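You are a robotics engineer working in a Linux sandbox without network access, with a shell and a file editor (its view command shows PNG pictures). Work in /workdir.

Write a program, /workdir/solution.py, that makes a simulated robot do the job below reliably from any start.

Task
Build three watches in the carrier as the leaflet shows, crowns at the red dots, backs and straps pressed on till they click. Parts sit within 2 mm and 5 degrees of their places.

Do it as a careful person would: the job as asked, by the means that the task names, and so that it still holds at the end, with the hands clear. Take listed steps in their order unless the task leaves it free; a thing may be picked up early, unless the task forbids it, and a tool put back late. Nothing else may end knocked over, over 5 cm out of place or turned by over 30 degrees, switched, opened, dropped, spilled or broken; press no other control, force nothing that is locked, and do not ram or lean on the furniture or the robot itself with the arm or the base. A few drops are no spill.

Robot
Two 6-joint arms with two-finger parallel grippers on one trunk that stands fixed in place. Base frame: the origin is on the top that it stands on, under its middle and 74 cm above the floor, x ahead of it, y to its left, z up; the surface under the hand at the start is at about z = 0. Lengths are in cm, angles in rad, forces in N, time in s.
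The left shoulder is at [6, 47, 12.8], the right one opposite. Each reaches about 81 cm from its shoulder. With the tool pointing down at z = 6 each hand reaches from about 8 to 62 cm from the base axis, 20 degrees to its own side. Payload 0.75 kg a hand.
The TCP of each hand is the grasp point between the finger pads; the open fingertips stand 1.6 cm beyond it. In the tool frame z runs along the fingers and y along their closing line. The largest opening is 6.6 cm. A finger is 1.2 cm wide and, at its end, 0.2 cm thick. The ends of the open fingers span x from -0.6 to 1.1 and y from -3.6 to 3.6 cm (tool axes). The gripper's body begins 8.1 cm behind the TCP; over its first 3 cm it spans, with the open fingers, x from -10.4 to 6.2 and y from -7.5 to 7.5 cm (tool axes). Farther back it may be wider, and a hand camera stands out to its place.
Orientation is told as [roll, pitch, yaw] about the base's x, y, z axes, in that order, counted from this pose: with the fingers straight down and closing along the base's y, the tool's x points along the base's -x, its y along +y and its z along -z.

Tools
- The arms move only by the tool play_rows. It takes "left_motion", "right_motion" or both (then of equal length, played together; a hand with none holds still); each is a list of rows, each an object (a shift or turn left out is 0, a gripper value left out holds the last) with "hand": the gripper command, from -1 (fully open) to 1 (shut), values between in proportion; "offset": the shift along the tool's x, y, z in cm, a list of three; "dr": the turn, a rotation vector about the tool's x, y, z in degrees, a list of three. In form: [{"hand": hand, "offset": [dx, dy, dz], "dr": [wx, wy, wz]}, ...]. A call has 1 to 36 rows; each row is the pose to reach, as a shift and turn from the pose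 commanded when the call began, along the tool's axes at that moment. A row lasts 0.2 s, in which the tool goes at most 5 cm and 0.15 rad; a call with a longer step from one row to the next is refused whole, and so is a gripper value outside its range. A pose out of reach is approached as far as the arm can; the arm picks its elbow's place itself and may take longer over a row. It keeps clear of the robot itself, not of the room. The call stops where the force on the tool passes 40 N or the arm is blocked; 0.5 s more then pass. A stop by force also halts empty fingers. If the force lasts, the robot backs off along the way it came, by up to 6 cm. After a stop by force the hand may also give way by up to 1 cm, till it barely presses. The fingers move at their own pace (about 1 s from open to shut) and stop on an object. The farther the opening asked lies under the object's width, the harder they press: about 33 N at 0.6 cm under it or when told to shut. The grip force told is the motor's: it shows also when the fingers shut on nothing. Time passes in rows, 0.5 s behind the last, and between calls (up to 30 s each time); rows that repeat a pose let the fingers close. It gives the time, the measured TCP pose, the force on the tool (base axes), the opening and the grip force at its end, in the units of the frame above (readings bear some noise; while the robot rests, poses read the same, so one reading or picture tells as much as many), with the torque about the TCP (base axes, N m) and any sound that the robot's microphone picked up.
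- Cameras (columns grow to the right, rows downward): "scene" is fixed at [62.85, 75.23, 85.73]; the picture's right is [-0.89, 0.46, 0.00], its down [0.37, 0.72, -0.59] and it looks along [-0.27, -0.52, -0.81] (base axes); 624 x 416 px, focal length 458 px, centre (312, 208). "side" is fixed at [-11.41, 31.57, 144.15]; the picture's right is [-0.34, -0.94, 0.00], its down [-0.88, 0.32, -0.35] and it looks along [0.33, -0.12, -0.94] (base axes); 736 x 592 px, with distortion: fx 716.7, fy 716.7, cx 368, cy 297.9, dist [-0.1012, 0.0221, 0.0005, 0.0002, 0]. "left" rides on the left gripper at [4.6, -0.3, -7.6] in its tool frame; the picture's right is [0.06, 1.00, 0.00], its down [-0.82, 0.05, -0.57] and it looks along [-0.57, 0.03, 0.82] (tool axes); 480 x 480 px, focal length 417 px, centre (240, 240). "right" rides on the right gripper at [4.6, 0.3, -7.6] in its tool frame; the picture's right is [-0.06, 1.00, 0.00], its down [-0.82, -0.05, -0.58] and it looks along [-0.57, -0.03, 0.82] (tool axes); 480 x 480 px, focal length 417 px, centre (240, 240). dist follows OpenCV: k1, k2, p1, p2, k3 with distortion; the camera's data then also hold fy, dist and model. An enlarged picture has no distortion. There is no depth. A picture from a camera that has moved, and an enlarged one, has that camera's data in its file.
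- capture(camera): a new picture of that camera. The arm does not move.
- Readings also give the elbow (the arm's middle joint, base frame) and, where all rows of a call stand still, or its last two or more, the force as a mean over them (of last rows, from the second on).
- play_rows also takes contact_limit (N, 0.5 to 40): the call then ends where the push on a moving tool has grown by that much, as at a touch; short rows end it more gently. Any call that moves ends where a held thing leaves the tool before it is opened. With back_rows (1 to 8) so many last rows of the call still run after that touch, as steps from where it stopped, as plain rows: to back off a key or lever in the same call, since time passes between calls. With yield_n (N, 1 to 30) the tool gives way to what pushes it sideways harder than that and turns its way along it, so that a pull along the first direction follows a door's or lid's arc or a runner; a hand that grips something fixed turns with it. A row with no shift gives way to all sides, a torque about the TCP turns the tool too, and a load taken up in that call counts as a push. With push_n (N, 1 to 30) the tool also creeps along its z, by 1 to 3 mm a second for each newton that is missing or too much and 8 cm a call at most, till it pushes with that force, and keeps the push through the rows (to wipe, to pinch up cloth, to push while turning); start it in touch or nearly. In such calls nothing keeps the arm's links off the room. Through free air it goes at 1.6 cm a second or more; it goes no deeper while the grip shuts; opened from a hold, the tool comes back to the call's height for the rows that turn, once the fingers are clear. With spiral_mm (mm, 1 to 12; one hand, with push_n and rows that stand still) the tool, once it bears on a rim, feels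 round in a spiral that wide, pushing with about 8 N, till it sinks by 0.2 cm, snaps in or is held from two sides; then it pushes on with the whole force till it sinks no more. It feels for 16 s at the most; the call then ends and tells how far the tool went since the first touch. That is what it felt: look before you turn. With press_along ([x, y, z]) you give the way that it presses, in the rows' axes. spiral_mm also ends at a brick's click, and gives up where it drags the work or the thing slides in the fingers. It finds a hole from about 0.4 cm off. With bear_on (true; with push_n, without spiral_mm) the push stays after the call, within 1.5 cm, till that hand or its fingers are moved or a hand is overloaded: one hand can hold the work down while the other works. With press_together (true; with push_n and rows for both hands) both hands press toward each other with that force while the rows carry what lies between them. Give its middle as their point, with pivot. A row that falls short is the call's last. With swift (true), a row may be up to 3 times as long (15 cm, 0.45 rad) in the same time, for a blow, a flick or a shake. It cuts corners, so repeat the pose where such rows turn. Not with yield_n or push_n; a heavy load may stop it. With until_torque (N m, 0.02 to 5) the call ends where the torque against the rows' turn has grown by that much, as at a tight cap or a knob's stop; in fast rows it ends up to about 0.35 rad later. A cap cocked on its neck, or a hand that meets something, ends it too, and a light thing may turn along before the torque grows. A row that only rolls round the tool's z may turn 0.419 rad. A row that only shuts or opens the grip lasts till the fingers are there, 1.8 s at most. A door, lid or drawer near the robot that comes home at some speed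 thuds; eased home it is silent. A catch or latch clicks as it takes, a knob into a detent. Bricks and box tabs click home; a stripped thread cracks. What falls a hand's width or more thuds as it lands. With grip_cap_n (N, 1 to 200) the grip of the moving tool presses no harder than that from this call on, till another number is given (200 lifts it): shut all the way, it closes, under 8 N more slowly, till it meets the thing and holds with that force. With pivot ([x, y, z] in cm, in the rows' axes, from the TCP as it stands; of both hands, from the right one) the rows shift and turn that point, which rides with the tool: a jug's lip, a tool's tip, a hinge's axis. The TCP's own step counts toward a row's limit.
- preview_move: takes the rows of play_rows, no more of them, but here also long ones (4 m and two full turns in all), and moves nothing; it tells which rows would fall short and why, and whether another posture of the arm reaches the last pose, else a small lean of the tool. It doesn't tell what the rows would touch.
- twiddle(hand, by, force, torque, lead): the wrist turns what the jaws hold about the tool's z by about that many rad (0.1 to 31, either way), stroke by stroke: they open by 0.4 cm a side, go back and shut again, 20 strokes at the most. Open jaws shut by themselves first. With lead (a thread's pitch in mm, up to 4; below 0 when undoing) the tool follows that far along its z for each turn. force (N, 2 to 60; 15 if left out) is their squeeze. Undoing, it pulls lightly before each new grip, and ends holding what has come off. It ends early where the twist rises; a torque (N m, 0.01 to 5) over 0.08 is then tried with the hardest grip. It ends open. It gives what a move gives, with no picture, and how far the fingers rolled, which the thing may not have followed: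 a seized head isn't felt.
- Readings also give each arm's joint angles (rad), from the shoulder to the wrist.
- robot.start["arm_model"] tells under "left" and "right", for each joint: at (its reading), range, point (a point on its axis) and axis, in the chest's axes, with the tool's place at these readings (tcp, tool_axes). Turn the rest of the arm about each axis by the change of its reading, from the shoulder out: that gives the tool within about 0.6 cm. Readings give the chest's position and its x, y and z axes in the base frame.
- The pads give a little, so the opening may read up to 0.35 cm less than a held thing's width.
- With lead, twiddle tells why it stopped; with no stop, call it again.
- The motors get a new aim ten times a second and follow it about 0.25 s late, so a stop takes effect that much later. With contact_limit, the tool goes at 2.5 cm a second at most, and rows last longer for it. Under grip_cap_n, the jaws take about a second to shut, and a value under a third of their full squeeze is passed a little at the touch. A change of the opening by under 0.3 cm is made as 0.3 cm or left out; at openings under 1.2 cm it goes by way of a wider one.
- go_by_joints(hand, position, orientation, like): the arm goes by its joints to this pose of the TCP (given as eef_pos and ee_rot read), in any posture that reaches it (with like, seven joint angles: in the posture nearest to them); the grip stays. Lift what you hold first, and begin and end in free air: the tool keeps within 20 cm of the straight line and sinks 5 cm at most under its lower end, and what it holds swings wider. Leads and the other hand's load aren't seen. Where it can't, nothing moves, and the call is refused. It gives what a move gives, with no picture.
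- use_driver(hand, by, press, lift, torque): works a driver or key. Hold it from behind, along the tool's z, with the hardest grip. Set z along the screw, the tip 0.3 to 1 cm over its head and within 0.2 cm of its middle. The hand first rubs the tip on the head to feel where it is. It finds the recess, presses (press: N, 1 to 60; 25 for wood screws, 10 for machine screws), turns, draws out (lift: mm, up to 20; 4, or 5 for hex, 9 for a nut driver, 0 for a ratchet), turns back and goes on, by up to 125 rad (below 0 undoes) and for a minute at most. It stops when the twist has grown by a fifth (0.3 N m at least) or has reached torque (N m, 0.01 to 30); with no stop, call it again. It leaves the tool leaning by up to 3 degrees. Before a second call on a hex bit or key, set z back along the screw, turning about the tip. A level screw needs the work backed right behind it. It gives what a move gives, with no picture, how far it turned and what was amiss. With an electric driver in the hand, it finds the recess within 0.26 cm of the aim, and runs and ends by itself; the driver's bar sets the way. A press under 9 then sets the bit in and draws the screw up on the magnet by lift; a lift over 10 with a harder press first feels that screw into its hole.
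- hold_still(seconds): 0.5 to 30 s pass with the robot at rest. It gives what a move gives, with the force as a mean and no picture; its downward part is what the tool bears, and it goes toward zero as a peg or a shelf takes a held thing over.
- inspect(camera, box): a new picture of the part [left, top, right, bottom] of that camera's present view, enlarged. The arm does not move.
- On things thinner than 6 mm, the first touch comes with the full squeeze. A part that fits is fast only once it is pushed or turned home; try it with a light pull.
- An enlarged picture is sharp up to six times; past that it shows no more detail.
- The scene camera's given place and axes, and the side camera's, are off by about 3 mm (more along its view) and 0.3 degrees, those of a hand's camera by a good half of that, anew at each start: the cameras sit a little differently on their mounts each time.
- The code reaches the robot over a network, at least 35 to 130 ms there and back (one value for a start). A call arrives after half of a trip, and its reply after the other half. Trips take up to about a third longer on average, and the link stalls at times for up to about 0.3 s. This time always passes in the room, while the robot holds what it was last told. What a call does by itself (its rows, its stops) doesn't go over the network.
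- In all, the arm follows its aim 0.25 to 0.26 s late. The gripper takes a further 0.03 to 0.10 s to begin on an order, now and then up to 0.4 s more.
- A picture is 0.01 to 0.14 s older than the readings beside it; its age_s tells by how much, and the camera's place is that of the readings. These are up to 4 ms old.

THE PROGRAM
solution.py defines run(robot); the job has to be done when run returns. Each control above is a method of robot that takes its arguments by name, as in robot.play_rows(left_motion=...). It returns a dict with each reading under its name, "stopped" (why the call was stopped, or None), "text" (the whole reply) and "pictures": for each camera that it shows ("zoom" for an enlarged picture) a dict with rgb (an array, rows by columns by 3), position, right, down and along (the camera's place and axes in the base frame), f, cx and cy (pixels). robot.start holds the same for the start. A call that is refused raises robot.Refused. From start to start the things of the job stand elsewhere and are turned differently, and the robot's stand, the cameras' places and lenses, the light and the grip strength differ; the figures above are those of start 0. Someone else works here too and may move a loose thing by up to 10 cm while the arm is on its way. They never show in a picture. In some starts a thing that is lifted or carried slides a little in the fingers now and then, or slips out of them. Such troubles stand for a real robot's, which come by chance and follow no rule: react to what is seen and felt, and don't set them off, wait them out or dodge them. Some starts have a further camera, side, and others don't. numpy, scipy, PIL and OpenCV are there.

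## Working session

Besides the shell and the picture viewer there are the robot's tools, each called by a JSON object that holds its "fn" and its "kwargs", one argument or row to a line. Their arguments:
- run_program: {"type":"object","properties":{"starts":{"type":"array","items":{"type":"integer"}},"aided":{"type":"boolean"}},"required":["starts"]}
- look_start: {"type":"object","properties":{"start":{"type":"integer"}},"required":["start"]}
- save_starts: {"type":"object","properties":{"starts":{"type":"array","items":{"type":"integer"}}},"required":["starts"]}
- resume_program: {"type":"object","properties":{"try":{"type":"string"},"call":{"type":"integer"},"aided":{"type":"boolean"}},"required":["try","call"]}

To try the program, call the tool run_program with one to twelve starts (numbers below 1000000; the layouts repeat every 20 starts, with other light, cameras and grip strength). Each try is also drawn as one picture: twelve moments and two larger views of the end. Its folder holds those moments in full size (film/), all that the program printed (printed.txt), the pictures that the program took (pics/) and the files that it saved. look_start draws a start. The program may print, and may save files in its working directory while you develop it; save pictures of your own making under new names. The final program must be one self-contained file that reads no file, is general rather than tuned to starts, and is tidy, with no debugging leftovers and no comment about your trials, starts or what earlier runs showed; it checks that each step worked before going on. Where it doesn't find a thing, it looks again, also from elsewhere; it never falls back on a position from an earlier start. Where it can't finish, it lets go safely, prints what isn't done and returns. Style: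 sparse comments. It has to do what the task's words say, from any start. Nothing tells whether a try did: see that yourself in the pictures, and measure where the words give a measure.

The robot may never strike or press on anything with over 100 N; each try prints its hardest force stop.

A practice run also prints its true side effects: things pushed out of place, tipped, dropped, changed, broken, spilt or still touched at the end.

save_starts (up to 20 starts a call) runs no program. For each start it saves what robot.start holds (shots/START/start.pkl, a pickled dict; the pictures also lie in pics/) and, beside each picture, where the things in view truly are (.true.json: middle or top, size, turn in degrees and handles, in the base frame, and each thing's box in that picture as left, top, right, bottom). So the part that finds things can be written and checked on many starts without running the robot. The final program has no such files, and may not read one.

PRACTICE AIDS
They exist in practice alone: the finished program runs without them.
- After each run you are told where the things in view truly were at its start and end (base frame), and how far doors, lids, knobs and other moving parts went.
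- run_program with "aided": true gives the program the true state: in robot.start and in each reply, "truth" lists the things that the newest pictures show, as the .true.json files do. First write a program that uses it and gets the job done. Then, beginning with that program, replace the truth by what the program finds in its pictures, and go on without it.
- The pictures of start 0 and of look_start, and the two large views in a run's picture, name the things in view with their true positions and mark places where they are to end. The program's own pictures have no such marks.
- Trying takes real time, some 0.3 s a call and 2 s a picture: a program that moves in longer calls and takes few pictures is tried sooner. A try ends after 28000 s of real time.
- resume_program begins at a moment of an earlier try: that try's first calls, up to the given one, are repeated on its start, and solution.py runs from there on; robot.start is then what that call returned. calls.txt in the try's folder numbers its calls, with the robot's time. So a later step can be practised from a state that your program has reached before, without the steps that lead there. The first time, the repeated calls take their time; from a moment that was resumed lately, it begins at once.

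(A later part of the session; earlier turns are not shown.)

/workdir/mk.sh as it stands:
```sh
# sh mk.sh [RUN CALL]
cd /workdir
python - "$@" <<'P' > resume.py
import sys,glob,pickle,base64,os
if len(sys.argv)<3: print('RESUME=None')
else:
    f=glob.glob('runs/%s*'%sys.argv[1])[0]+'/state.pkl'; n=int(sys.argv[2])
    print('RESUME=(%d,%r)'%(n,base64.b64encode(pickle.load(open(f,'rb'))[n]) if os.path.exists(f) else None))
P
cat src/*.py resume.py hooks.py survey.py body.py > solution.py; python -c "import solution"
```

```bash
cd /workdir && cat hooks.py survey.py body_flip.py body_main.py body_drop.py dev.py ov.py mp.py ep.sh; ls runs | tail -20
```

```text
# ================= development hooks
import pickle, time, sys, traceback, resource
cv2.setNumThreads(1)
np.set_printoptions(suppress=True, linewidth=200)
_T0 = time.time(); _fit = fit; _fits = []; _n = [0]; _job = [None]; _LOG = []
_out = []; _calls = [0]
def say(*a):
    if not _out: _out.append(open('log.txt', 'w', buffering=1))
    _out[0].write(' '.join(map(str, ('[%4.0f c%d]' % (max(x.reply.get('clock', 0) for x in _job[0].arms.values()), _calls[0]), *a))) + '\n')
_shape_of = shape_of
def shape_of(kind, tint=None):
    s = _shape_of(kind, tint); s.key = (kind, tint); return s
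def _key(shape): return getattr(shape, 'key', ('?', None))
def _name(shape): return _key(shape)[0]
def fit(pic, shape, M0, doubt, others=(), ground='mat', slide=0, reach=8, **k):
    f = _fit(pic, shape, M0, doubt, others, ground, slide, reach, **k)
    if sys._getframe(1).f_code.co_name not in ('attempt', 'strays', 'fit_pair') and hasattr(pic, 'eye') and _job[0].shape is not None:
        d = step_of(inv(M0) @ f.M)
        if VERBOSE: say('    fit p%d %s share %.2f n %d err %.2f moved' % (pic.n, _name(shape), f.share, f.count, f.error), np.round(d[:3], 2), np.round(np.degrees(d[3:]), 1))
        pic.fits = [g for g in getattr(pic, 'fits', []) if g[0] is not shape] + [(shape, f)]
        _keep(dict(n=pic.n, name=_name(shape), M0=M0, M=f.M, doubt=doubt, ground=ground, slide=slide, reach=reach, share=f.share, tint=_key(shape)[1],
                         others=[(*_key(s), M) for s, M in others], opening=pic.opening))
        im = pic.rgb[..., ::-1].astype(np.uint8).copy()
        for _, g in pic.fits:
            if hasattr(g, 'marks'):
                for uv, ok in zip(pic.project(apply(g.M, g.marks.X)), g.good):
                    cv2.circle(im, tuple(int(v) for v in np.round(uv * 8)), 6, (0, 255, 0) if ok else (0, 0, 255), -1, cv2.LINE_AA, 3)
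        cv2.imwrite('o%03d.jpg' % pic.n, im[::-1, ::-1], [cv2.IMWRITE_JPEG_QUALITY, 92])
    return f
def _keep(d):
    with open('stream.pkl', 'ab') as f: pickle.dump(d, f)
_look = Arm.look
def _look2(self):
    pic = _look(self); _n[0] += 1; pic.n = _n[0]; pic.opening = self.opening
    _keep(dict(n=pic.n, side=self.side, png=cv2.imencode('.png', pic.rgb.astype(np.uint8))[1], f=pic.f, centre=pic.centre, size=pic.size, told=pic.told, eye=pic.eye, mount=self.mount, opening=self.opening))
    return pic
Arm.look = _look2
_enlarge = Arm.enlarge
def _enlarge2(self, pic, at, size):
    z = _enlarge(self, pic, at, size); _n[0] += 1; z.n = _n[0]; z.opening = self.opening
    _keep(dict(n=z.n, side=self.side, png=cv2.imencode('.png', z.rgb.astype(np.uint8))[1], f=z.f, centre=z.centre, size=z.size, told=z.told, eye=z.eye, mount=self.mount, opening=self.opening))
    return z
Arm.enlarge = _enlarge2
_level = Part.lies_level
def _level2(self):
    if sys._getframe(1).f_code.co_name == 'level_off':
        say(' seen p%d' % _n[0], self.name, _s(inv(self.seat) @ self.at), self.seated() if self.fault()[0] < 2 else 'away')
        if TRUTH and self.name == 'cell' and self.fault()[0] < 2:
            at = _job[0].carrier @ self.at
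            t = _job[0].arms['left'].robot.r.capture(camera='scene').get('truth') or []; _calls[0] += 1
            say('  CELL', [x['centre'] for x in t if 'cell' in x['name'] and norm(np.subtract(x['centre'][:2], at[:2, 3])) < 3])
    return _level(self)
Part.lies_level = _level2
def _trace(cls, name, show):
    old = getattr(cls, name)
    def new(self, *a, **k):
        try:
            r = old(self, *a, **k)
        except Trouble as e:
            say('  !', name, e); raise
        show(self, r, *a, **k); return r
    setattr(cls, name, new)
def _p(T): return np.round(np.r_[T[:3, 3], np.degrees(yaw_of(T) if T[2, 2] > 0 else heading_of(T))], 2)
def _s(T): d = step_of(T); return '%s %s' % (np.round(d[:3], 2), np.round(np.degrees(d[3:]), 1))
def _servo(self, r, arm, observe, goal, *a, **k):
    g = arm.grasp if arm.held else np.eye(4); m = apart(goal() @ g, arm.hand @ g); say('  servo', r, 'p%d' % _n[0], np.round(m[:3], 2), np.round(np.degrees(m[3:]), 1), 'r %.0f' % arm.span(arm.hand))
_trace(Job, 'servo', _servo)
_trace(Job, 'find', lambda s, r, part: say('FOUND', part.label, _p(r if r is not None else part.at), 'p%d' % _n[0]))
_trace(Job, 'pick', lambda s, r, arm, part, hold, grip, T: say(' picked', part.label, arm.side, 'heading %.0f lean %.0f' % (np.degrees(heading_of(grip)), np.degrees(np.arccos(-grip[2, 2]))), 'opening', arm.opening, arm.reply[arm.side + '_grip_force'], _s(arm.grasp @ grip)))
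_trace(Job, 'put', lambda s, r, arm, spot: say(' put', 'seat' if spot is None else spot[:2, 3]))
_trace(Job, 'install', lambda s, r, part: say('INSTALL', part.label, part.done, 'real %.0f' % (time.time() - _T0), 'MB', resource.getrusage(0).ru_maxrss // 1024))
_trace(Job, 'press', lambda s, r, part: say(' pressed', part.label, s.sounds['snap'] > 0))
_trace(Job, 'nudge', lambda s, r, part: say(' nudged', part.label, 'proud %.2f' % part.proud))
_trace(Job, 'find_carrier', lambda s, r: say('carrier', _p(s.carrier), [p.label for p in s.parts[:3]]))
_send = Arm.send
def _send2(self, steps, opening=None, **o):
    r = _send(self, steps, opening, **o)
    if r['stopped'] or 'heard' in r['text']: say('   EVENT', (r['stopped'] or '')[:90], [l for l in r['text'].split('\n') if 'heard' in l])
    if opening is not None and len(steps) == 2: say('   fingers %.2f ->' % opening, self.opening, r[self.side + '_grip_force'], _p(self.hand))
    if sys._getframe(2).f_code.co_name == 'press': say('   press', r[self.side + '_contact_force'], _p(self.hand))
    return r
Arm.send = _send2
_armed = [None]; _rng = np.random.default_rng(int(time.time() * 1e6) % 2**32); DROP = 0; _dropped_parts = set()
_put = Job.put
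def _put2(self, arm, spot):
    if DROP and arm.held not in _dropped_parts and _rng.random() < DROP: _armed[0] = arm; _dropped_parts.add(arm.held)
    try: _put(self, arm, spot)
    finally: _armed[0] = None
Job.put = _put2
_strays = strays; _last_truth = [None]
def strays(pic, kind, tint, xy, reach):
    r = _strays(pic, kind, tint, xy, reach); j = _job[0]
    say('  strays p%d' % pic.n, kind, 'known' if pic.known else '', np.round(xy, 1), '; '.join('%.2f %s t%.0f' % (m, _p(T @ pose(bounds(kind).mean(0))), np.degrees(tilt_of(T))) for m, T in r[:3]))
    _keep(dict(n=pic.n, name='stray', kind=kind, tint=tint, xy=xy, reach=reach, eye=pic.eye, tints=j.tints, truth=_last_truth[0], share=0,
               known=[(*_key(s), M) for s, M in pic.known]))
    return r
_fit_pair = fit_pair
def fit_pair(pics, kind, tint, T):
    m, R = _fit_pair(pics, kind, tint, T)
    if m > 0.8: say('    pair p%d' % pics[1].n, kind, '%.2f' % m, _p(R @ pose(bounds(kind).mean(0))), 't%.0f' % np.degrees(tilt_of(R)))
    _keep(dict(n=pics[1].n, name='pair', kind=kind, tint=tint, start=T, T=R, share=m, eyes=[p.eye for p in pics], truth=_last_truth[0], known=[[(*_key(s), M) for s, M in p.known] for p in pics]))
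    return m, R
_trace(Job, 'examine', lambda s, r, arm, part, guess, heading: say('  EXAMINED p%d' % _n[0], part.form, 'none' if r[0] is None else '%s t%.0f' % (_p(r[0] @ pose(part.middle)), np.degrees(tilt_of(r[0])))))
_trace(Job, 'check_side', lambda s, r, arm, part, T: say('  SIDE p%d' % _n[0], part.form))
_trace(Job, 'look_along', lambda s, r, part: say(' ALONG p%d' % _n[0], part.name, part.tint, 'lost' if part.at is None else _s(inv(part.seat) @ part.at), 'case', _s(inv(part.watch[0].seat) @ part.watch[0].at), part.watch[0].done))
_trace(Job, 'refasten', lambda s, r, part: say(' REFASTEN', [(p.name, p.clicked, p.done) for p in part.watch[3:]]))
_turn_over = Job.turn_over; FLIP = 0
def _turn_over2(self, arm):
    part = arm.held; part.fake = False
    _turn_over(self, arm)
    say('  TURNED', part.label, 'p%d' % _n[0])
    if TRUTH: say('  TRUTH', part.name, '; '.join(_truth(self, part.name)), 'trail', np.round(part.trail).tolist())
Job.turn_over = _turn_over2
_lay = Part.lay
def _lay2(self, under):
    _lay(self, under)
    if getattr(self, 'fake', False): self.under, self.holds = True, self.kind.holds[1]
Part.lay = _lay2
_attempt = Job.attempt
def _attempt2(self, step, *args):
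    def wrapped(*a):
        try: step(*a)
        except ValueError: say(traceback.format_exc()); raise
    return _attempt(self, wrapped, *args)
Job.attempt = _attempt2
class _Robot:
    def __init__(self, r):
        self.r = r; self.start = r.start; self.Refused = r.Refused
        if RESUME: _calls[0] = RESUME[0]
        if not all(s in r.start.get('pictures', {}) for s in ('left', 'right')):
            self.start = dict(r.start); self.start.update(self.hold_still(seconds=1.0))
            self.start['pictures'] = {s: self.capture(camera=s)['pictures'][s] for s in ('left', 'right')}
            self.start['arm_model'] = r.start['arm_model']
    def __getattr__(self, name):
        def call(**k):
            drop = False
            if name == 'play_rows' and _armed[0]:
                arm = _armed[0]; key = arm.side + '_motion'
                if key in k and len(k[key]) > 6:
                    n = int(_rng.integers(2, len(k[key]) - 1)); rows = [dict(r) for r in k[key][:n + 2]]
                    rows[n - 1]['hand'] = float(1 - (arm.opening + 0.7) / 3.3); k = dict(k, **{key: rows}); _armed[0] = None; drop = True
            reply = getattr(self.r, name)(**k); _calls[0] += 1
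            if drop: reply = dict(reply, stopped='HARNESS drop')
            return reply
        return call
_shoot = Job.shoot; _sweep = [0]
def _shoot2(self, *a, **k):
    _sweep[0] += 1
    if _sweep[0] > SHOTS: raise SystemError('too many views')
    return _shoot(self, *a, **k)
Job.shoot = _shoot2; SHOTS = 50
_recover = Job.recover
def _truth(job, name=None):
    r = job.arms['left'].robot.r; seen = {}
    for cam in ('scene', 'side', 'left', 'right'):
        try: t = r.capture(camera=cam).get('truth') or []; _calls[0] += 1
        except Exception: continue
        for x in (t['things'] if isinstance(t, dict) and 'things' in t else t): seen[x['name'], tuple(x.get('centre', ()))] = x
    key = {'holed': 'holed', 'buckle': 'buckle', 'back': 'back', 'case': 'case', 'board': 'board', 'cell': 'cell', None: ''}[name]
    _last_truth[0] = [x for x in seen.values() if key in x['name']]
    return ['%s %s y%s t%s' % (x['name'].split()[0], x.get('centre'), x.get('yaw'), x.get('tilt')) for x in seen.values() if key in x['name']]
_part = [None]
def _recover2(self, blind=False):
    _recover(self, blind); part = _part[0]
    if TRUTH and part and part.at is None: say('  TRUTH', part.name, '; '.join(_truth(self, part.name)), 'trail', np.round(part.trail).tolist())
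Job.recover = _recover2; TRUTH = False
_STATES = {}
def _save(job):
    _STATES[_calls[0]] = pickle.dumps(dict(
        parts=[(p.name, p.lane, p.tint, p.at, p.trail, p.done) for p in job.parts], carrier=job.carrier, tints=job.tints,
        arms={s: {k: getattr(a, k) for k in ('levels', 'carriers', 'mounts', 'trim', 'sent', 'parked', 'mount', 'socket')} for s, a in job.arms.items()}))
    pickle.dump(_STATES, open('state.pkl', 'wb'))
def _restore(job, data):
    d = pickle.loads(data); job.carrier = d['carrier']; job.prepare(d['tints'])
    for p, (name, lane, tint, at, last, done) in zip(job.parts, d['parts']): p.at, p.trail, p.done, p.taken, p.clicked = at, last, done, at is not None, done and name in PRESSED; done and p.fix()
    for s, a in job.arms.items(): a.__dict__.update(d['arms'][s])
_install = Job.install
def _install2(self, part):
    _part[0] = part; _sweep[0] = 0; _save(self); part.fake = _rng.random() < FLIP and not part.taken; part.lay(part.under and not part.fake)
    try: _install(self, part)
    except SystemError as e: say('   ! GAVE UP', part.label, e, '; '.join(_truth(self, part.name))); print('gave up', part.label)
    _sweep[0] = -99; _save(self)
Job.install = _install2
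def _main(robot, body):
    job = _job[0] = Job(_Robot(robot))
    try:
        if RESUME and RESUME[1]:
            import base64; _restore(job, base64.b64decode(RESUME[1])); job.find_carrier = lambda: None
        body(job)
    except BaseException:
        say(traceback.format_exc()); sys.stdout.write(traceback.format_exc()[-300:])
    finally:
        print('real', time.time() - _T0)
def survey(job, at, name, heights=(6,), headings=(0,60,-60,120,-120,180), R=110):
    out=[]
    for arm in job.arms.values():
        for h in headings:
            for height in heights:
                c=apply(arm.carrier(),at)
                hand=flat(c[0],c[1],c[2]+height,np.radians(h))@upright(-0.55*height,0,0)
                if job.strain(arm,hand,0)>1.5: continue
                try:
                    job.go(arm,hand,OPEN)
                    pic=job.sight(arm,True)
                except Trouble as e:
                    say(e); continue
                uv=pic.project(apply(pic.M,at)); uv=np.clip(np.round(uv),R,480-R)
                z=arm.robot.inspect(camera=arm.side,box=[int(uv[0]-R),int(uv[1]-R),int(uv[0]+R),int(uv[1]+R)])['pictures']['zoom']
                out.append(dict(n=pic.n,M=pic.M,zoom=z,side=arm.side))
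                pickle.dump(out,open(name+'.pkl','wb'))
VERBOSE=True; SHOTS=24; TRUTH=True; FLIP=0.45; ATTEMPTS=12
def print(*a): say('   P', *a)
def body(job):
    job.find_carrier()
    for part in job.parts:
        if not part.done and all(p.done for p in part.watch[:min(4, part.watch.index(part))]):
            if part.name == 'holed' and not part.watch[4].done: continue
            job.install(part)
    sys.stdout.write('missing %s\n' % [p.label for p in job.parts if not p.done])
def run(robot): _main(robot, body)
VERBOSE=True; SHOTS=60; TRUTH=True
def print(*a): say('   P', *a); sys.stdout.write(' '.join(map(str, a))[:110] + '\n')
def body(job):
    try: job.build()
    finally: job.finish()
def run(robot): _main(robot, body)
VERBOSE=True; SHOTS=24; TRUTH=True; DROP=0.6; ATTEMPTS=12
def print(*a): say('   P', *a)
def body(job):
    job.find_carrier()
    for part in job.parts:
        if not part.done and all(p.done for p in part.watch[:min(4, part.watch.index(part))]):
            if part.name == 'holed' and not part.watch[4].done: continue
            job.install(part)
    sys.stdout.write('missing %s\n' % [p.label for p in job.parts if not p.done])
def run(robot): _main(robot, body)
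import pickle,glob,sys,time
for f in sorted(glob.glob('/workdir/src/*.py')): exec(compile(open(f).read(),f,'exec'))
from dbg import overlay
from mont import mont
rad=np.radians; deg=np.degrees
np.set_printoptions(suppress=True,linewidth=200)
def start(i): return pickle.load(open(f'/workdir/shots/{i}/start.pkl','rb'))
def repic(d):
    p=Picture.__new__(Picture); p.__dict__.update(d); p.blocked=[(finger_shape(d["opening"],8),d["mount"])]; return p
def survey(n):
    return [(s,repic(d)) for s,d in pickle.load(open(glob.glob(f'/workdir/runs/0[12][90]_start{n}/log.pkl')[0],'rb'))]
SURV=[20,21,23,27,29,31,33,38]
def load(run):
    d=glob.glob(f'/workdir/runs/{run}*')[0]
    if glob.glob(d+'/stream.pkl'):
        P,L=[],[]; f=open(d+'/stream.pkl','rb')
        try:
            while 1:
                e=pickle.load(f); (P if 'png' in e else L).append(e)
        except Exception: pass
    else: P,L=pickle.load(open(d+'/log.pkl','rb'))
    pics={}
    for d in P:
        d=dict(d); d['rgb']=cv2.imdecode(d.pop('png'),1); pics[d['n']]=d
    return pics,L
def shp(name,tint,opening=None):
    return shape_of('carrier',tint or TINTS) if name=='carrier' else finger_shape(opening,8) if name=='?' else shape_of(name,tint)
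def refit(pics,e,**k):
    p=repic(pics[e['n']]); a=dict(M0=e['M0'],doubt=e['doubt'],ground=e['ground'],slide=e['slide'],reach=e['reach'],others=[(shp(n,t,e['opening']),M) for n,t,M in e['others']]); a.update(k)
    return p,fit(p,shp(e['name'],e['tint']),**a)
def crop(p,fs,c,R=100,S=3,gain=1.4):
    im=overlay(p,fs,S,gain); return cv2.getRectSubPix(im,(2*R*S,2*R*S),(float(c[0])*S,float(c[1])*S))[::-1,::-1].copy()
def last(L,n,name): return [e for e in L if e['n']==n and e['name']==name][-1]
import sys,glob,cv2,pickle
from mont import mont
ims=[]; run=None
for a in sys.argv[1:]:
    if '_' in a: d=glob.glob(f'runs/{a}*')[0]; continue
    im=cv2.imread(f'{d}/o{int(a):03d}.jpg')
    if im is None:
        f=open(d+'/stream.pkl','rb')
        while 1:
            e=pickle.load(f)
            if 'png' in e and e['n']==int(a): break
        im=cv2.imdecode(e['png'],1)[::-1,::-1,::-1].copy()
    cv2.putText(im,d.split('start')[-1]+'/'+a,(5,20),0,.7,(0,255,255),2); ims.append(im)
mont('v/a.png',ims,min(len(ims),3 if len(ims) not in(4,7,8) else 4))
# python mp.py RUN_startN:n,n,... ... [cols] : montage of raw pictures
from dev import *
ims=[]
for a in sys.argv[2:]:
    r,ns=a.split(':'); pics,_=load(r)
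    for n in ns.split(','):
        im=(255*(pics[int(n)]['rgb'][::-1,::-1,::-1]/255)**0.8).astype(np.uint8); im=cv2.resize(im,(480,480))
        cv2.putText(im,r[-2:]+':'+n,(5,20),0,0.6,(255,255,255),2); ims.append(im)
mont('v/a.png',ims,int(sys.argv[1]))
# sh ep.sh RUN_startN FROM TO : the log between two times, without the routine lines
awk -v a=$2 -v b=$3 '{t=substr($0,2,4)+0} t>=a&&t<=b' runs/$1/log.txt | grep -v -E 'fit p|   press |   ! (pick|put|find|servo)|CELL|fingers [0-9.]+ ->|servo True' | sed -E 's/ +/ /g; s/\[ /[/g; s/^\[([0-9]+) c[0-9]+\]/\1/; s/ of the (\w+) watch/ \1/' | cut -c1-${W:-130}
042_start58
044_start62
044_start64
044_start65
044_start66
044_start68
044_start69
044_start70
044_start72
045_start80
045_start83
045_start85
045_start87
046_start85
047_start83
048_start83
049_start84
049_start86
049_start89
049_start92
```

```bash
cd /workdir && cp body_main.py body.py && sh mk.sh && cat sm.sh && echo built
```

```text
# summary of the notable lines
for r in "$@"; do for d in runs/$r*; do echo == $d; grep -E '^\[.*\](   ! |   EVENT|   TRUTH|   servo False| INSTALL.*False|  seen.*False|  pressed.*False| Traceback)' $d/log.txt | grep -v "heard: snap" | cut -c1-${W:-150} | head -${N:-30}; done; done
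built
```

{"fn": "run_program", "kwargs": {
  "starts": [100,101,102,103,104,105,106,107,108,109],
  "aided": true
}}

```text
start 100: the program ran to its end; ended at 1458 s after 995 calls; force stops 0; side effects: none; picture: runs/050_start100/film.png
truly, at the start (base frame, cm): black watch case middle [32.7, 29.3, 0.5], turned -119.0 degrees; framed main board middle [49.9, 45.0, 1.5], turned -85.0 degrees; silver watch cell middle [42.4, 44.3, 1.5], turned -85.0 degrees; white watch case middle [37.7, 59.0, 0.5], turned 56.0 degrees; framed main board middle [50.6, 37.5, 1.5], turned -85.0 degrees; silver watch cell middle [43.1, 36.8, 1.5], turned -85.0 degrees; pink watch case middle [30.7, 43.9, 0.5], turned 101.0 degrees; framed main board middle [51.3, 30.1, 1.5], turned -85.0 degrees; silver watch cell middle [43.8, 29.3, 1.5], turned -85.0 degrees; black back cover middle [19.3, -26.0, 1.6], turned -111.0 degrees; black buckle strap middle [31.0, -29.8, 1.4], turned -111.0 degrees; black holed strap middle [30.6, -34.5, 1.3], turned -111.0 degrees; white back cover middle [24.6, -12.0, 1.6], turned -111.0 degrees; white buckle strap middle [37.4, -12.5, 1.4], turned -111.0 degrees; white holed strap middle [37.1, -17.3, 1.3], turned -111.0 degrees; pink back cover middle [22.0, -19.0, 1.6], turned -111.0 degrees
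truly, at the end (base frame, cm): black watch case middle [35.0, 17.9, 1.9], turned -90.0 degrees; white watch case middle [35.0, 9.9, 1.9], turned -90.0 degrees; pink watch case middle [35.0, 1.9, 1.9], turned -91.0 degrees; black back cover middle [35.0, 18.0, 2.6], turned -90.0 degrees; black buckle strap middle [28.0, 18.0, 2.2], turned -90.0 degrees; black holed strap middle [43.3, 18.0, 2.1], turned -90.0 degrees; white back cover middle [35.0, 10.0, 2.6], turned -90.0 degrees; white buckle strap middle [28.1, 10.1, 2.2], turned -91.0 degrees; white holed strap middle [43.3, 9.9, 2.1], turned -91.0 degrees; pink back cover middle [35.0, 2.0, 2.6], turned -92.0 degrees; pink buckle strap middle [28.1, 2.2, 2.2], turned -92.0 degrees; pink holed strap middle [43.3, 2.1, 2.1], turned -89.0 degrees; strap rest middle [29.9, -22.0, 0.7], turned -111.0 degrees; board rest middle [46.8, 37.2, 0.7], turned -85.0 degrees
the left arm was stopped: stopped in row 13 (left hand): the held thing left the tool; the commanded pose is n
the cell of the black watch is not where it was seen
the left arm was stopped: stopped in row 6 (left hand): the held thing left the tool; the commanded pose is no
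the three watches are built
real 1621.982304096222

start 101: the program ran to its end; ended at 2063 s after 1248 calls; force stops 1, the hardest at 40 N; side effects: none; picture: runs/050_start101/film.png
truly, at the start (base frame, cm): black watch case middle [30.3, 15.5, 0.5], turned 62.0 degrees; framed main board middle [50.1, 25.1, 1.5], turned -90.0 degrees; silver watch cell middle [42.5, 25.0, 1.5], turned -90.0 degrees; white watch case middle [20.7, 20.2, 0.5], turned -115.0 degrees; framed main board middle [50.2, 17.6, 1.5], turned -90.0 degrees; silver watch cell middle [42.6, 17.5, 1.5], turned -90.0 degrees; pink watch case middle [18.3, 32.7, 0.5], turned -53.0 degrees; framed main board middle [50.2, 10.1, 1.5], turned -90.0 degrees; silver watch cell middle [42.6, 10.0, 1.5], turned -90.0 degrees; black back cover middle [27.0, -50.2, 1.6], turned -100.0 degrees; black buckle strap middle [39.1, -51.8, 1.4], turned -100.0 degrees; black holed strap middle [39.6, -56.5, 1.3], turned -100.0 degrees; white back cover middle [29.6, -35.4, 1.6], turned -100.0 degrees; white buckle strap middle [42.4, -33.7, 1.4], turned -100.0 degrees; white holed strap middle [42.9, -38.4, 1.3], turned -100.0 degrees; pink back cover middle [28.3, -42.8, 1.6], turned -100.0 degrees
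truly, at the end (base frame, cm): black watch case middle [35.0, -2.1, 1.9], turned -89.0 degrees; white watch case middle [35.0, -10.2, 1.9], turned -90.0 degrees; framed main board middle [35.0, -10.0, 1.9], turned -90.0 degrees; pink watch case middle [35.0, -18.2, 1.9], turned -90.0 degrees; silver watch cell middle [34.7, -10.0, 2.0], turned -90.0 degrees; black back cover middle [35.0, -2.0, 2.6], turned -90.0 degrees; black buckle strap middle [28.1, -2.1, 2.2], turned -89.0 degrees; black holed strap middle [43.3, -1.9, 2.1], turned -90.0 degrees; white back cover middle [35.0, -10.0, 2.6], turned -90.0 degrees; white buckle strap middle [28.1, -10.1, 2.2], turned -89.0 degrees; white holed strap middle [43.3, -10.0, 2.1], turned -90.0 degrees; pink back cover middle [35.0, -18.0, 2.6], turned -90.0 degrees; pink buckle strap middle [28.1, -18.1, 2.2], turned -89.0 degrees; pink holed strap middle [43.3, -18.1, 2.1], turned -91.0 degrees; strap rest middle [36.7, -44.3, 0.7], turned -100.0 degrees; board rest middle [46.4, 17.6, 0.7], turned -90.0 degrees
the right arm was stopped: stopped in row 4 (right hand): the held thing left the tool; the commanded pose is 
the holed strap of the pink watch was not found
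the holed strap of the pink watch was not found
the three watches are built
real 2263.102236032486

start 102: the program ran to its end; ended at 2116 s after 1075 calls; force stops 0; side effects: none; picture: runs/050_start102/film.png
truly, at the start (base frame, cm): black watch case middle [31.7, 29.5, 0.5], turned -97.0 degrees; framed main board middle [51.2, 40.1, 1.5], turned -96.0 degrees; silver watch cell middle [43.6, 41.0, 1.5], turned -96.0 degrees; white watch case middle [25.0, 37.8, 0.5], turned 127.0 degrees; framed main board middle [50.3, 32.7, 1.5], turned -96.0 degrees; silver watch cell middle [42.8, 33.5, 1.5], turned -96.0 degrees; pink watch case middle [16.7, 9.5, 0.5], turned -144.0 degrees; framed main board middle [49.5, 25.2, 1.5], turned -96.0 degrees; silver watch cell middle [41.9, 26.1, 1.5], turned -96.0 degrees; black back cover middle [22.1, -42.5, 1.6], turned -86.0 degrees; black buckle strap middle [34.3, -41.2, 1.4], turned -86.0 degrees; black holed strap middle [35.9, -45.7, 1.3], turned -86.0 degrees; white back cover middle [21.2, -27.5, 1.6], turned -86.0 degrees; white buckle strap middle [33.1, -22.8, 1.4], turned -86.0 degrees; white holed strap middle [34.8, -27.3, 1.3], turned -86.0 degrees; pink back cover middle [21.7, -35.0, 1.6], turned -86.0 degrees
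truly, at the end (base frame, cm): black watch case middle [35.0, 7.9, 1.9], turned -90.0 degrees; white watch case middle [25.0, 37.8, 0.5], turned 127.0 degrees; pink watch case middle [35.0, -8.2, 1.9], turned -90.0 degrees; framed main board middle [49.5, 25.2, 1.5], turned -96.0 degrees; silver watch cell middle [41.9, 26.1, 1.5], turned -96.0 degrees; black back cover middle [35.0, 8.1, 2.6], turned -89.0 degrees; black buckle strap middle [28.1, 8.0, 2.2], turned -90.0 degrees; black holed strap middle [43.3, 8.1, 2.1], turned -89.0 degrees; white back cover middle [21.2, -27.5, 1.6], turned -86.0 degrees; white buckle strap middle [33.1, -22.8, 1.4], turned -86.0 degrees; white holed strap middle [34.8, -27.3, 1.3], turned -86.0 degrees; pink back cover middle [35.0, -8.0, 2.6], turned -91.0 degrees; pink buckle strap middle [28.1, -8.0, 2.2], turned -90.0 degrees; pink holed strap middle [43.3, -8.1, 2.1], turned -91.0 degrees; strap rest middle [30.1, -34.5, 0.7], turned -86.0 degrees; board rest middle [46.5, 33.1, 0.7], turned -96.0 degrees
the case of the white watch was not found
the right arm was stopped: stopped in row 7 (right hand): the held thing left the tool; the commanded pose is 
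the back of the black watch is not where it was seen
the back of the black watch is not where it was put
the case of the white watch was not found
the case of the white watch was not found
not done: case of the white watch, board of the white watch, cell of the white watch, back of the white watch,
real 2287.1631174087524

start 103: the program ran to its end; ended at 2733 s after 1530 calls; force stops 0; side effects: none; picture: runs/050_start103/film.png
truly, at the start (base frame, cm): black watch case middle [40.0, 39.2, 0.5], turned 13.0 degrees; framed main board middle [48.2, 24.4, 1.5], turned -84.0 degrees; silver watch cell middle [40.6, 23.7, 1.5], turned -84.0 degrees; white watch case middle [15.8, -4.9, 0.5], turned 157.0 degrees; framed main board middle [48.9, 16.9, 1.5], turned -84.0 degrees; silver watch cell middle [41.3, 16.2, 1.5], turned -84.0 degrees; pink watch case middle [15.5, 24.0, 0.5], turned -62.0 degrees; framed main board middle [49.6, 9.5, 1.5], turned -84.0 degrees; silver watch cell middle [42.0, 8.7, 1.5], turned -84.0 degrees; black back cover middle [23.5, -46.9, 1.6], turned -112.0 degrees; black buckle strap middle [35.1, -50.9, 1.4], turned -112.0 degrees; black holed strap middle [34.6, -55.6, 1.3], turned -112.0 degrees; white back cover middle [29.0, -33.0, 1.6], turned -112.0 degrees; white buckle strap middle [41.8, -33.8, 1.4], turned -112.0 degrees; white holed strap middle [41.4, -38.5, 1.3], turned -112.0 degrees; pink back cover middle [26.3, -40.0, 1.6], turned -112.0 degrees
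truly, at the end (base frame, cm): black watch case middle [35.0, -2.1, 1.9], turned -91.0 degrees; white watch case middle [35.0, -10.2, 1.9], turned -90.0 degrees; framed main board middle [35.1, -17.9, 1.9], turned -90.0 degrees; pink watch case middle [35.1, -18.1, 1.9], turned -90.0 degrees; silver watch cell middle [34.8, -17.9, 2.1], turned -90.0 degrees; black back cover middle [35.0, -2.0, 2.6], turned -91.0 degrees; black buckle strap middle [28.1, -2.0, 2.2], turned -90.0 degrees; black holed strap middle [43.3, -2.2, 2.1], turned -91.0 degrees; white back cover middle [35.0, -10.0, 2.6], turned -90.0 degrees; white buckle strap middle [28.1, -9.9, 2.2], turned -91.0 degrees; white holed strap middle [43.3, -10.0, 2.1], turned -90.0 degrees; pink back cover middle [46.8, -5.8, 1.3], turned 90.0 degrees; pink buckle strap middle [38.5, -42.3, 1.4], turned -112.0 degrees; pink holed strap middle [38.1, -47.1, 1.3], turned -112.0 degrees; strap rest middle [34.2, -43.1, 0.7], turned -112.0 degrees; board rest middle [45.1, 16.6, 0.7], turned -84.0 degrees
the fingers missed the board of the pink watch
the board of the pink watch is not where it was seen
the fingers missed the board of the pink watch
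the board of the pink watch is not where it was seen
the fingers missed the board of the white watch
the board of the white watch is not where it was seen
the left arm was stopped: stopped in row 17 (left hand): the held thing left the tool; the commanded pose is n
the right arm was stopped: stopped in row 5 (right hand): the held thing left the tool; the commanded pose is 
the back of the pink watch is not where it was put
the back of the pink watch is not where it was put
the fingers did not get down round the back of the pink watch
the back of the pink watch is not where it was put
the back of the pink watch is not where it was put
the fingers missed the back of the pink watch
the back of the pink watch is not where it was put
the back of the pink watch is not where it was put
the back of the pink watch was not found
the buckle strap of the black watch is not where it was seen
the back of the pink watch was not found
the back of the pink watch is not where it was put
the back of the pink watch was not found
not done: back of the pink watch, buckle strap of the pink watch, holed strap of the pink watch
real 2995.552909851074

start 104: the program ran to its end; ended at 3045 s after 2126 calls; force stops 11, the hardest at 44 N; side effects: none; picture: runs/050_start104/film.png
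truly, at the start (base frame, cm): black watch case middle [26.4, 26.9, 0.5], turned -66.0 degrees; framed main board middle [46.1, 36.2, 1.5], turned -81.0 degrees; silver watch cell middle [38.6, 35.0, 1.5], turned -81.0 degrees; white watch case middle [27.5, 18.2, 0.5], turned 87.0 degrees; framed main board middle [47.2, 28.8, 1.5], turned -81.0 degrees; silver watch cell middle [39.7, 27.6, 1.5], turned -81.0 degrees; pink watch case middle [21.3, 35.8, 0.5], turned 59.0 degrees; framed main board middle [48.4, 21.4, 1.5], turned -81.0 degrees; silver watch cell middle [40.8, 20.2, 1.5], turned -81.0 degrees; black back cover middle [28.9, -37.4, 1.6], turned -99.0 degrees; black buckle strap middle [41.0, -38.7, 1.4], turned -99.0 degrees; black holed strap middle [41.7, -43.5, 1.3], turned -99.0 degrees; white back cover middle [31.2, -22.6, 1.6], turned -99.0 degrees; white buckle strap middle [43.9, -20.6, 1.4], turned -99.0 degrees; white holed strap middle [44.5, -25.3, 1.3], turned -99.0 degrees; pink back cover middle [30.0, -30.0, 1.6], turned -99.0 degrees
truly, at the end (base frame, cm): black watch case middle [35.0, 7.9, 1.9], turned -89.0 degrees; white watch case middle [35.0, -0.1, 1.9], turned -91.0 degrees; pink watch case middle [35.0, -8.2, 1.9], turned -91.0 degrees; black back cover middle [35.0, 8.0, 2.6], turned -89.0 degrees; black buckle strap middle [28.1, 8.0, 2.2], turned -91.0 degrees; black holed strap middle [43.3, 8.1, 2.1], turned -89.0 degrees; white back cover middle [35.0, 0.0, 2.6], turned -92.0 degrees; white buckle strap middle [28.1, 0.2, 2.2], turned -93.0 degrees; white holed strap middle [43.3, -0.2, 2.1], turned -91.0 degrees; pink back cover middle [35.0, -8.0, 2.6], turned -91.0 degrees; pink buckle strap middle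 [28.1, -7.9, 2.2], turned -91.0 degrees; pink holed strap middle [43.3, -8.0, 2.1], turned -90.0 degrees; strap rest middle [38.4, -31.3, 0.7], turned -99.0 degrees; board rest middle [43.5, 28.2, 0.7], turned -81.0 degrees
the left arm was stopped: stopped in row 18 (left hand): the held thing left the tool; the commanded pose is n
the left arm was stopped: stopped in row 11 (left hand): the held thing left the tool; the commanded pose is n
the fingers missed the cell of the white watch
the left arm was stopped: stopped in row 7 (left hand): the held thing left the tool; the commanded pose is no
the left arm was stopped: stopped in row 5 (left hand): the held thing left the tool; the commanded pose is no
the left arm cannot reach [40.  0.  8.]
the left arm cannot reach [40.  0.  8.]
the fingers missed the holed strap of the pink watch
the fingers missed the holed strap of the pink watch
the fingers missed the holed strap of the pink watch
the left arm cannot reach [40.  0.  8.]
the fingers missed the holed strap of the pink watch
the fingers missed the holed strap of the pink watch
the left arm cannot reach [40.  0.  8.]
not done: holed strap of the pink watch
real 3306.6923520565033

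start 105: the program ran to its end; ended at 1341 s after 920 calls; force stops 0; side effects: none; picture: runs/050_start105/film.png
truly, at the start (base frame, cm): black watch case middle [30.9, 50.4, 0.5], turned 108.0 degrees; framed main board middle [41.9, 35.4, 1.5], turned -82.0 degrees; silver watch cell middle [34.4, 34.3, 1.5], turned -82.0 degrees; white watch case middle [26.1, 21.3, 0.5], turned 179.0 degrees; framed main board middle [42.9, 27.9, 1.5], turned -82.0 degrees; silver watch cell middle [35.4, 26.9, 1.5], turned -82.0 degrees; pink watch case middle [21.3, 33.3, 0.5], turned -114.0 degrees; framed main board middle [44.0, 20.5, 1.5], turned -82.0 degrees; silver watch cell middle [36.4, 19.5, 1.5], turned -82.0 degrees; black back cover middle [23.1, -43.4, 1.6], turned -78.0 degrees; black buckle strap middle [35.0, -40.3, 1.4], turned -78.0 degrees; black holed strap middle [37.2, -44.5, 1.3], turned -78.0 degrees; white back cover middle [20.0, -28.7, 1.6], turned -78.0 degrees; white buckle strap middle [31.2, -22.3, 1.4], turned -78.0 degrees; white holed strap middle [33.4, -26.5, 1.3], turned -78.0 degrees; pink back cover middle [21.6, -36.1, 1.6], turned -78.0 degrees
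truly, at the end (base frame, cm): black watch case middle [30.0, 7.9, 1.9], turned -90.0 degrees; framed main board middle [30.0, -0.1, 1.9], turned -91.0 degrees; silver watch cell middle [29.6, -8.1, 2.0], turned -89.0 degrees; white watch case middle [30.0, -0.2, 1.9], turned -90.0 degrees; framed main board middle [30.0, -8.0, 1.9], turned -89.0 degrees; silver watch cell middle [29.7, 8.0, 2.0], turned -90.0 degrees; pink watch case middle [30.0, -8.1, 1.9], turned -89.0 degrees; framed main board middle [30.0, 8.0, 1.9], turned -90.0 degrees; silver watch cell middle [29.7, -0.1, 2.0], turned -91.0 degrees; black back cover middle [30.0, 8.1, 2.6], turned -90.0 degrees; black buckle strap middle [23.0, 8.0, 2.2], turned -90.0 degrees; black holed strap middle [38.3, 8.0, 2.1], turned -90.0 degrees; white back cover middle [30.0, 0.0, 2.6], turned -90.0 degrees; white buckle strap middle [23.1, -0.1, 2.2], turned -90.0 degrees; white holed strap middle [38.3, -0.1, 2.1], turned -90.0 degrees; pink back cover middle [30.0, -8.0, 2.6], turned -89.0 degrees
the left arm was stopped: stopped in row 5 (left hand): the held thing left the tool; the commanded pose is no
the three watches are built
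real 1495.8271114826202

start 106: the program ran to its end; ended at 1978 s after 1351 calls; force stops 0; side effects: none; picture: runs/050_start106/film.png
truly, at the start (base frame, cm): black watch case middle [21.9, 32.1, 0.5], turned 137.0 degrees; framed main board middle [48.6, 34.4, 1.5], turned -85.0 degrees; silver watch cell middle [41.0, 33.7, 1.5], turned -85.0 degrees; white watch case middle [26.5, 21.2, 0.5], turned 130.0 degrees; framed main board middle [49.2, 26.9, 1.5], turned -85.0 degrees; silver watch cell middle [41.7, 26.2, 1.5], turned -85.0 degrees; pink watch case middle [27.6, 40.2, 0.5], turned -86.0 degrees; framed main board middle [49.9, 19.4, 1.5], turned -85.0 degrees; silver watch cell middle [42.3, 18.8, 1.5], turned -85.0 degrees; black back cover middle [27.1, -41.3, 1.6], turned -74.0 degrees; black buckle strap middle [38.7, -37.4, 1.4], turned -74.0 degrees; black holed strap middle [41.3, -41.4, 1.3], turned -74.0 degrees; white back cover middle [23.0, -26.9, 1.6], turned -74.0 degrees; white buckle strap middle [33.7, -19.7, 1.4], turned -74.0 degrees; white holed strap middle [36.2, -23.7, 1.3], turned -74.0 degrees; pink back cover middle [25.1, -34.1, 1.6], turned -74.0 degrees
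truly, at the end (base frame, cm): black watch case middle [35.0, 7.9, 1.9], turned -90.0 degrees; framed main board middle [35.0, 8.1, 1.9], turned -90.0 degrees; silver watch cell middle [34.7, -0.1, 2.0], turned -90.0 degrees; white watch case middle [35.0, -0.2, 1.9], turned -90.0 degrees; silver watch cell middle [34.7, 8.0, 2.0], turned -90.0 degrees; pink watch case middle [35.0, -8.2, 1.9], turned -90.0 degrees; framed main board middle [35.0, 0.0, 1.9], turned -89.0 degrees; black back cover middle [35.0, 8.0, 2.6], turned -89.0 degrees; black buckle strap middle [28.1, 8.1, 2.2], turned -91.0 degrees; black holed strap middle [43.3, 8.1, 2.1], turned -89.0 degrees; white back cover middle [35.0, 0.0, 2.6], turned -91.0 degrees; white buckle strap middle [28.1, -0.1, 2.2], turned -89.0 degrees; white holed strap middle [43.3, 0.0, 2.1], turned -89.0 degrees; pink back cover middle [35.0, -8.0, 2.6], turned -90.0 degrees; pink buckle strap middle [28.0, -8.0, 2.2], turned -91.0 degrees; pink holed strap middle [43.3, -8.1, 2.1], turned -90.0 degrees
the back of the black watch is not where it was put
the fingers missed the back of the black watch
the case of the black watch did not go down into its place
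the case of the black watch did not go down into its place
the case of the black watch did not go down into its place
the case of the black watch did not go down into its place
the left arm cannot reach [40.  0.  8.]
the left arm cannot reach [40.  0.  8.]
the three watches are built
real 2405.0608699321747

start 107: the program ran to its end; ended at 3120 s after 2129 calls; force stops 11, the hardest at 51 N; side effects: none; picture: runs/050_start107/film.png
truly, at the start (base frame, cm): black watch case middle [9.7, 30.1, 0.5], turned -82.0 degrees; framed main board middle [39.6, 51.5, 1.5], turned -90.0 degrees; silver watch cell middle [32.0, 51.6, 1.5], turned -90.0 degrees; white watch case middle [19.9, 38.5, 0.5], turned -42.0 degrees; framed main board middle [39.5, 44.0, 1.5], turned -90.0 degrees; silver watch cell middle [31.9, 44.1, 1.5], turned -90.0 degrees; pink watch case middle [56.1, 32.2, 0.5], turned -54.0 degrees; framed main board middle [39.5, 36.5, 1.5], turned -90.0 degrees; silver watch cell middle [31.9, 36.6, 1.5], turned -90.0 degrees; black back cover middle [21.3, -27.1, 1.6], turned -95.0 degrees; black buckle strap middle [33.5, -27.6, 1.4], turned -95.0 degrees; black holed strap middle [34.4, -32.3, 1.3], turned -95.0 degrees; white back cover middle [22.6, -12.2, 1.6], turned -95.0 degrees; white buckle strap middle [35.2, -9.3, 1.4], turned -95.0 degrees; white holed strap middle [36.1, -14.0, 1.3], turned -95.0 degrees; pink back cover middle [22.0, -19.7, 1.6], turned -95.0 degrees
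truly, at the end (base frame, cm): black watch case middle [25.0, 17.8, 1.9], turned -90.0 degrees; white watch case middle [25.0, 9.9, 1.9], turned -89.0 degrees; pink watch case middle [25.0, 1.8, 1.9], turned -90.0 degrees; black back cover middle [25.0, 18.0, 2.6], turned -90.0 degrees; black buckle strap middle [17.0, 13.9, 1.9], turned 91.0 degrees; black holed strap middle [20.0, 13.9, 1.2], turned -90.0 degrees; white back cover middle [25.0, 10.0, 2.6], turned -89.0 degrees; white buckle strap middle [18.1, 9.9, 2.2], turned -90.0 degrees; white holed strap middle [33.3, 10.1, 2.1], turned -89.0 degrees; pink back cover middle [25.0, 2.0, 2.6], turned -90.0 degrees; pink buckle strap middle [18.1, 1.9, 2.2], turned -90.0 degrees; pink holed strap middle [33.3, 1.9, 2.1], turned -90.0 degrees; board rest middle [35.7, 44.0, 0.7], turned -90.0 degrees; strap rest middle [30.4, -20.4, 0.7], turned -95.0 degrees
the left arm was stopped: stopped in row 18 (left hand): the held thing left the tool; the commanded pose is n
the cell of the black watch is not where it was put
the buckle strap of the black watch has slid in the fingers
the left arm was stopped: stopped in row 6 (left hand): the held thing left the tool; the commanded pose is no
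the buckle strap of the black watch has slid in the fingers
the left arm was stopped: stopped in row 5 (left hand): the force on the tool passed its limit at 51 N (the re
the buckle strap of the black watch has slid in the fingers
not done: buckle strap of the black watch, holed strap of the black watch
real 3510.7370047569275

start 108: the program ran to its end; ended at 2037 s after 1439 calls; force stops 2, the hardest at 40 N; side effects: none; picture: runs/050_start108/film.png
truly, at the start (base frame, cm): black watch case middle [30.4, 37.9, 0.5], turned 144.0 degrees; framed main board middle [50.1, 28.8, 1.5], turned -89.0 degrees; silver watch cell middle [42.5, 28.7, 1.5], turned -89.0 degrees; white watch case middle [24.6, 19.2, 0.5], turned 163.0 degrees; framed main board middle [50.2, 21.3, 1.5], turned -89.0 degrees; silver watch cell middle [42.6, 21.2, 1.5], turned -89.0 degrees; pink watch case middle [48.8, 44.1, 0.5], turned 96.0 degrees; framed main board middle [50.3, 13.8, 1.5], turned -89.0 degrees; silver watch cell middle [42.7, 13.7, 1.5], turned -89.0 degrees; black back cover middle [32.6, -48.3, 1.6], turned -66.0 degrees; black buckle strap middle [43.5, -42.7, 1.4], turned -66.0 degrees; black holed strap middle [46.6, -46.3, 1.3], turned -66.0 degrees; white back cover middle [26.4, -34.6, 1.6], turned -66.0 degrees; white buckle strap middle [35.9, -25.9, 1.4], turned -66.0 degrees; white holed strap middle [39.0, -29.6, 1.3], turned -66.0 degrees; pink back cover middle [29.5, -41.4, 1.6], turned -66.0 degrees
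truly, at the end (base frame, cm): black watch case middle [35.0, 2.9, 1.9], turned -91.0 degrees; framed main board middle [35.0, -12.9, 1.9], turned -90.0 degrees; silver watch cell middle [34.7, 2.9, 2.0], turned -91.0 degrees; white watch case middle [35.0, -5.2, 1.9], turned -90.0 degrees; framed main board middle [35.0, 3.0, 1.9], turned -91.0 degrees; pink watch case middle [35.0, -13.1, 1.9], turned -90.0 degrees; framed main board middle [35.0, -5.1, 1.9], turned -90.0 degrees; silver watch cell middle [34.7, -5.0, 2.0], turned -91.0 degrees; black back cover middle [35.0, 3.0, 2.6], turned -91.0 degrees; black buckle strap middle [28.1, 3.2, 2.2], turned -92.0 degrees; black holed strap middle [43.3, 3.0, 2.1], turned -90.0 degrees; white back cover middle [35.0, -5.0, 2.6], turned -90.0 degrees; white buckle strap middle [28.1, -5.1, 2.2], turned -89.0 degrees; white holed strap middle [43.3, -5.0, 2.1], turned -90.0 degrees; pink back cover middle [35.0, -13.0, 2.6], turned -90.0 degrees; pink buckle strap middle [28.1, -13.1, 2.2], turned -89.0 degrees
the three watches are built
real 2240.8112342357635

start 109: the program ran to its end; ended at 1370 s after 926 calls; force stops 0; side effects: none; picture: runs/050_start109/film.png
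truly, at the start (base frame, cm): black watch case middle [60.2, 34.6, 0.5], turned 127.0 degrees; framed main board middle [49.7, 35.5, 1.5], turned -95.0 degrees; silver watch cell middle [42.1, 36.2, 1.5], turned -95.0 degrees; white watch case middle [43.6, 46.4, 0.5], turned -19.0 degrees; framed main board middle [49.1, 28.1, 1.5], turned -95.0 degrees; silver watch cell middle [41.5, 28.7, 1.5], turned -95.0 degrees; pink watch case middle [29.0, 41.1, 0.5], turned -128.0 degrees; framed main board middle [48.5, 20.6, 1.5], turned -95.0 degrees; silver watch cell middle [41.0, 21.2, 1.5], turned -95.0 degrees; black back cover middle [23.8, -38.9, 1.6], turned -115.0 degrees; black buckle strap middle [35.2, -43.5, 1.4], turned -115.0 degrees; black holed strap middle [34.5, -48.2, 1.3], turned -115.0 degrees; white back cover middle [30.1, -25.3, 1.6], turned -115.0 degrees; white buckle strap middle [42.9, -26.8, 1.4], turned -115.0 degrees; white holed strap middle [42.2, -31.5, 1.3], turned -115.0 degrees; pink back cover middle [27.0, -32.1, 1.6], turned -115.0 degrees
truly, at the end (base frame, cm): black watch case middle [35.0, 7.9, 1.9], turned -90.0 degrees; white watch case middle [35.0, -0.2, 1.9], turned -91.0 degrees; pink watch case middle [35.0, -8.2, 1.9], turned -90.0 degrees; black back cover middle [35.0, 8.0, 2.6], turned -90.0 degrees; black buckle strap middle [28.1, 8.0, 2.2], turned -90.0 degrees; black holed strap middle [43.3, 8.0, 2.1], turned -90.0 degrees; white back cover middle [35.0, 0.0, 2.6], turned -91.0 degrees; white buckle strap middle [28.1, 0.0, 2.2], turned -90.0 degrees; white holed strap middle [43.3, 0.0, 2.1], turned -89.0 degrees; pink back cover middle [35.0, -8.0, 2.6], turned -90.0 degrees; pink buckle strap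 middle [28.1, -7.9, 2.2], turned -91.0 degrees; pink holed strap middle [43.3, -8.1, 2.1], turned -90.0 degrees; strap rest middle [34.7, -35.7, 0.7], turned -115.0 degrees; board rest middle [45.3, 28.4, 0.7], turned -95.0 degrees
the case of the pink watch is not where it was seen
the right arm was stopped: stopped in row 11 (right hand): the held thing left the tool; the commanded pose is
the left arm cannot reach [40. -0.  8.]
the left arm cannot reach [40. -0.  8.]
the three watches are built
real 1521.9539489746094
```

```bash
cd /workdir && grep -n -E "strays|FOUND case|EXAM|   P " runs/050_start102/log.txt | head -30 | cut -c1-200; python mp.py 4 050_start102:1,2,3,4,5,6,7,8
```

```text
2:[  49 c17] FOUND case of the pink watch [  17.39    9.76   -0.25 -141.79] p6
29:[ 102 c46] FOUND case of the black watch [ 31.81  29.77   0.1  -99.97] p16
56:[ 190 c86]   strays p33 case  [38 20] 0.61 [33.57  8.11  1.13 85.62] t12; 0.37 [ 36.4    7.94   1.54 -96.65] t9
57:[ 190 c86]   strays p33 case under  [38 20] 0.75 [50.78 24.13  1.76 -5.97] t5; 0.72 [ 49.77  22.81   1.5  -98.69] t43
60:[ 196 c88]   strays p34 case  [36 44] 
61:[ 196 c88]   strays p34 case under  [36 44] 0.97 [40.35 35.32  1.44 70.34] t26; 0.88 [  41.09   36.25    1.43 -101.4 ] t37; 0.87 [ 41.9   44.68   1.08 -95.36] t23
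63:[ 202 c90]   strays p35 case known [17 14] 
64:[ 202 c90]   strays p35 case under known [17 14] 0.51 [ 25.91   9.97   1.49 -88.16] t20
67:[ 210 c92]   strays p36 case  [17 33] 
68:[ 210 c92]   strays p36 case under  [17 33] 
71:[ 218 c94]   strays p37 case  [53 42] 
72:[ 218 c94]   strays p37 case under  [53 42] 
75:[ 223 c96]   strays p38 case  [30 58] 
76:[ 223 c96]   strays p38 case under  [30 58] 
79:[ 229 c98]   strays p39 case  [26 28] 1.52 [ 26.04  38.52   1.07 125.26] t2
80:[ 229 c98]   strays p39 case under  [26 28] 1.21 [ 26.04  38.67   0.76 -53.38] t24
83:[ 237 c102]   strays p40 case  [26.  38.5] 1.43 [ 25.64  38.29   0.85 123.49] t3
84:[ 237 c102]   strays p41 case  [26.  38.5] 1.37 [ 25.23  38.68   0.61 123.63] t4
85:[ 237 c102]   strays p40 case under  [26.  38.5] 1.28 [ 25.7   38.23   0.6  -56.5 ] t4
86:[ 237 c102]   strays p41 case under  [26.  38.5] 1.34 [ 25.35  38.53   0.75 124.03] t2
89:[ 237 c102]   EXAMINED p41 case none
91:[ 246 c104]   strays p42 case known [29  3] 
92:[ 246 c104]   strays p42 case under known [29  3] 0.42 [  35.23    9.88    1.47 -175.39] t31; 0.35 [ 35.93   8.13   1.61 169.25] t23; 0.33 [34.46  7.73  1.59 84.08] t14
94:[ 252 c106]   strays p43 case known [14  0] 
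95:[ 252 c106]   strays p43 case under known [14  0] 1.04 [ 1.59  2.01  1.45 76.28] t31; 0.94 [   3.52    1.61    1.7  -165.1 ] t32
98:[ 259 c108]   strays p44 case  [46 30] 0.66 [50.38 25.82  1.75 -6.75] t6
99:[ 259 c108]   strays p44 case under  [46 30] 0.81 [ 50.59  25.3    1.18 161.13] t20; 0.68 [  52.06   41.85    1.17 -100.73] t15
102:[ 265 c110]   strays p45 case  [20 64] 
103:[ 265 c110]   strays p45 case under  [20 64] 
105:[ 274 c113]   strays p46 case known [ 27 -24] 
```

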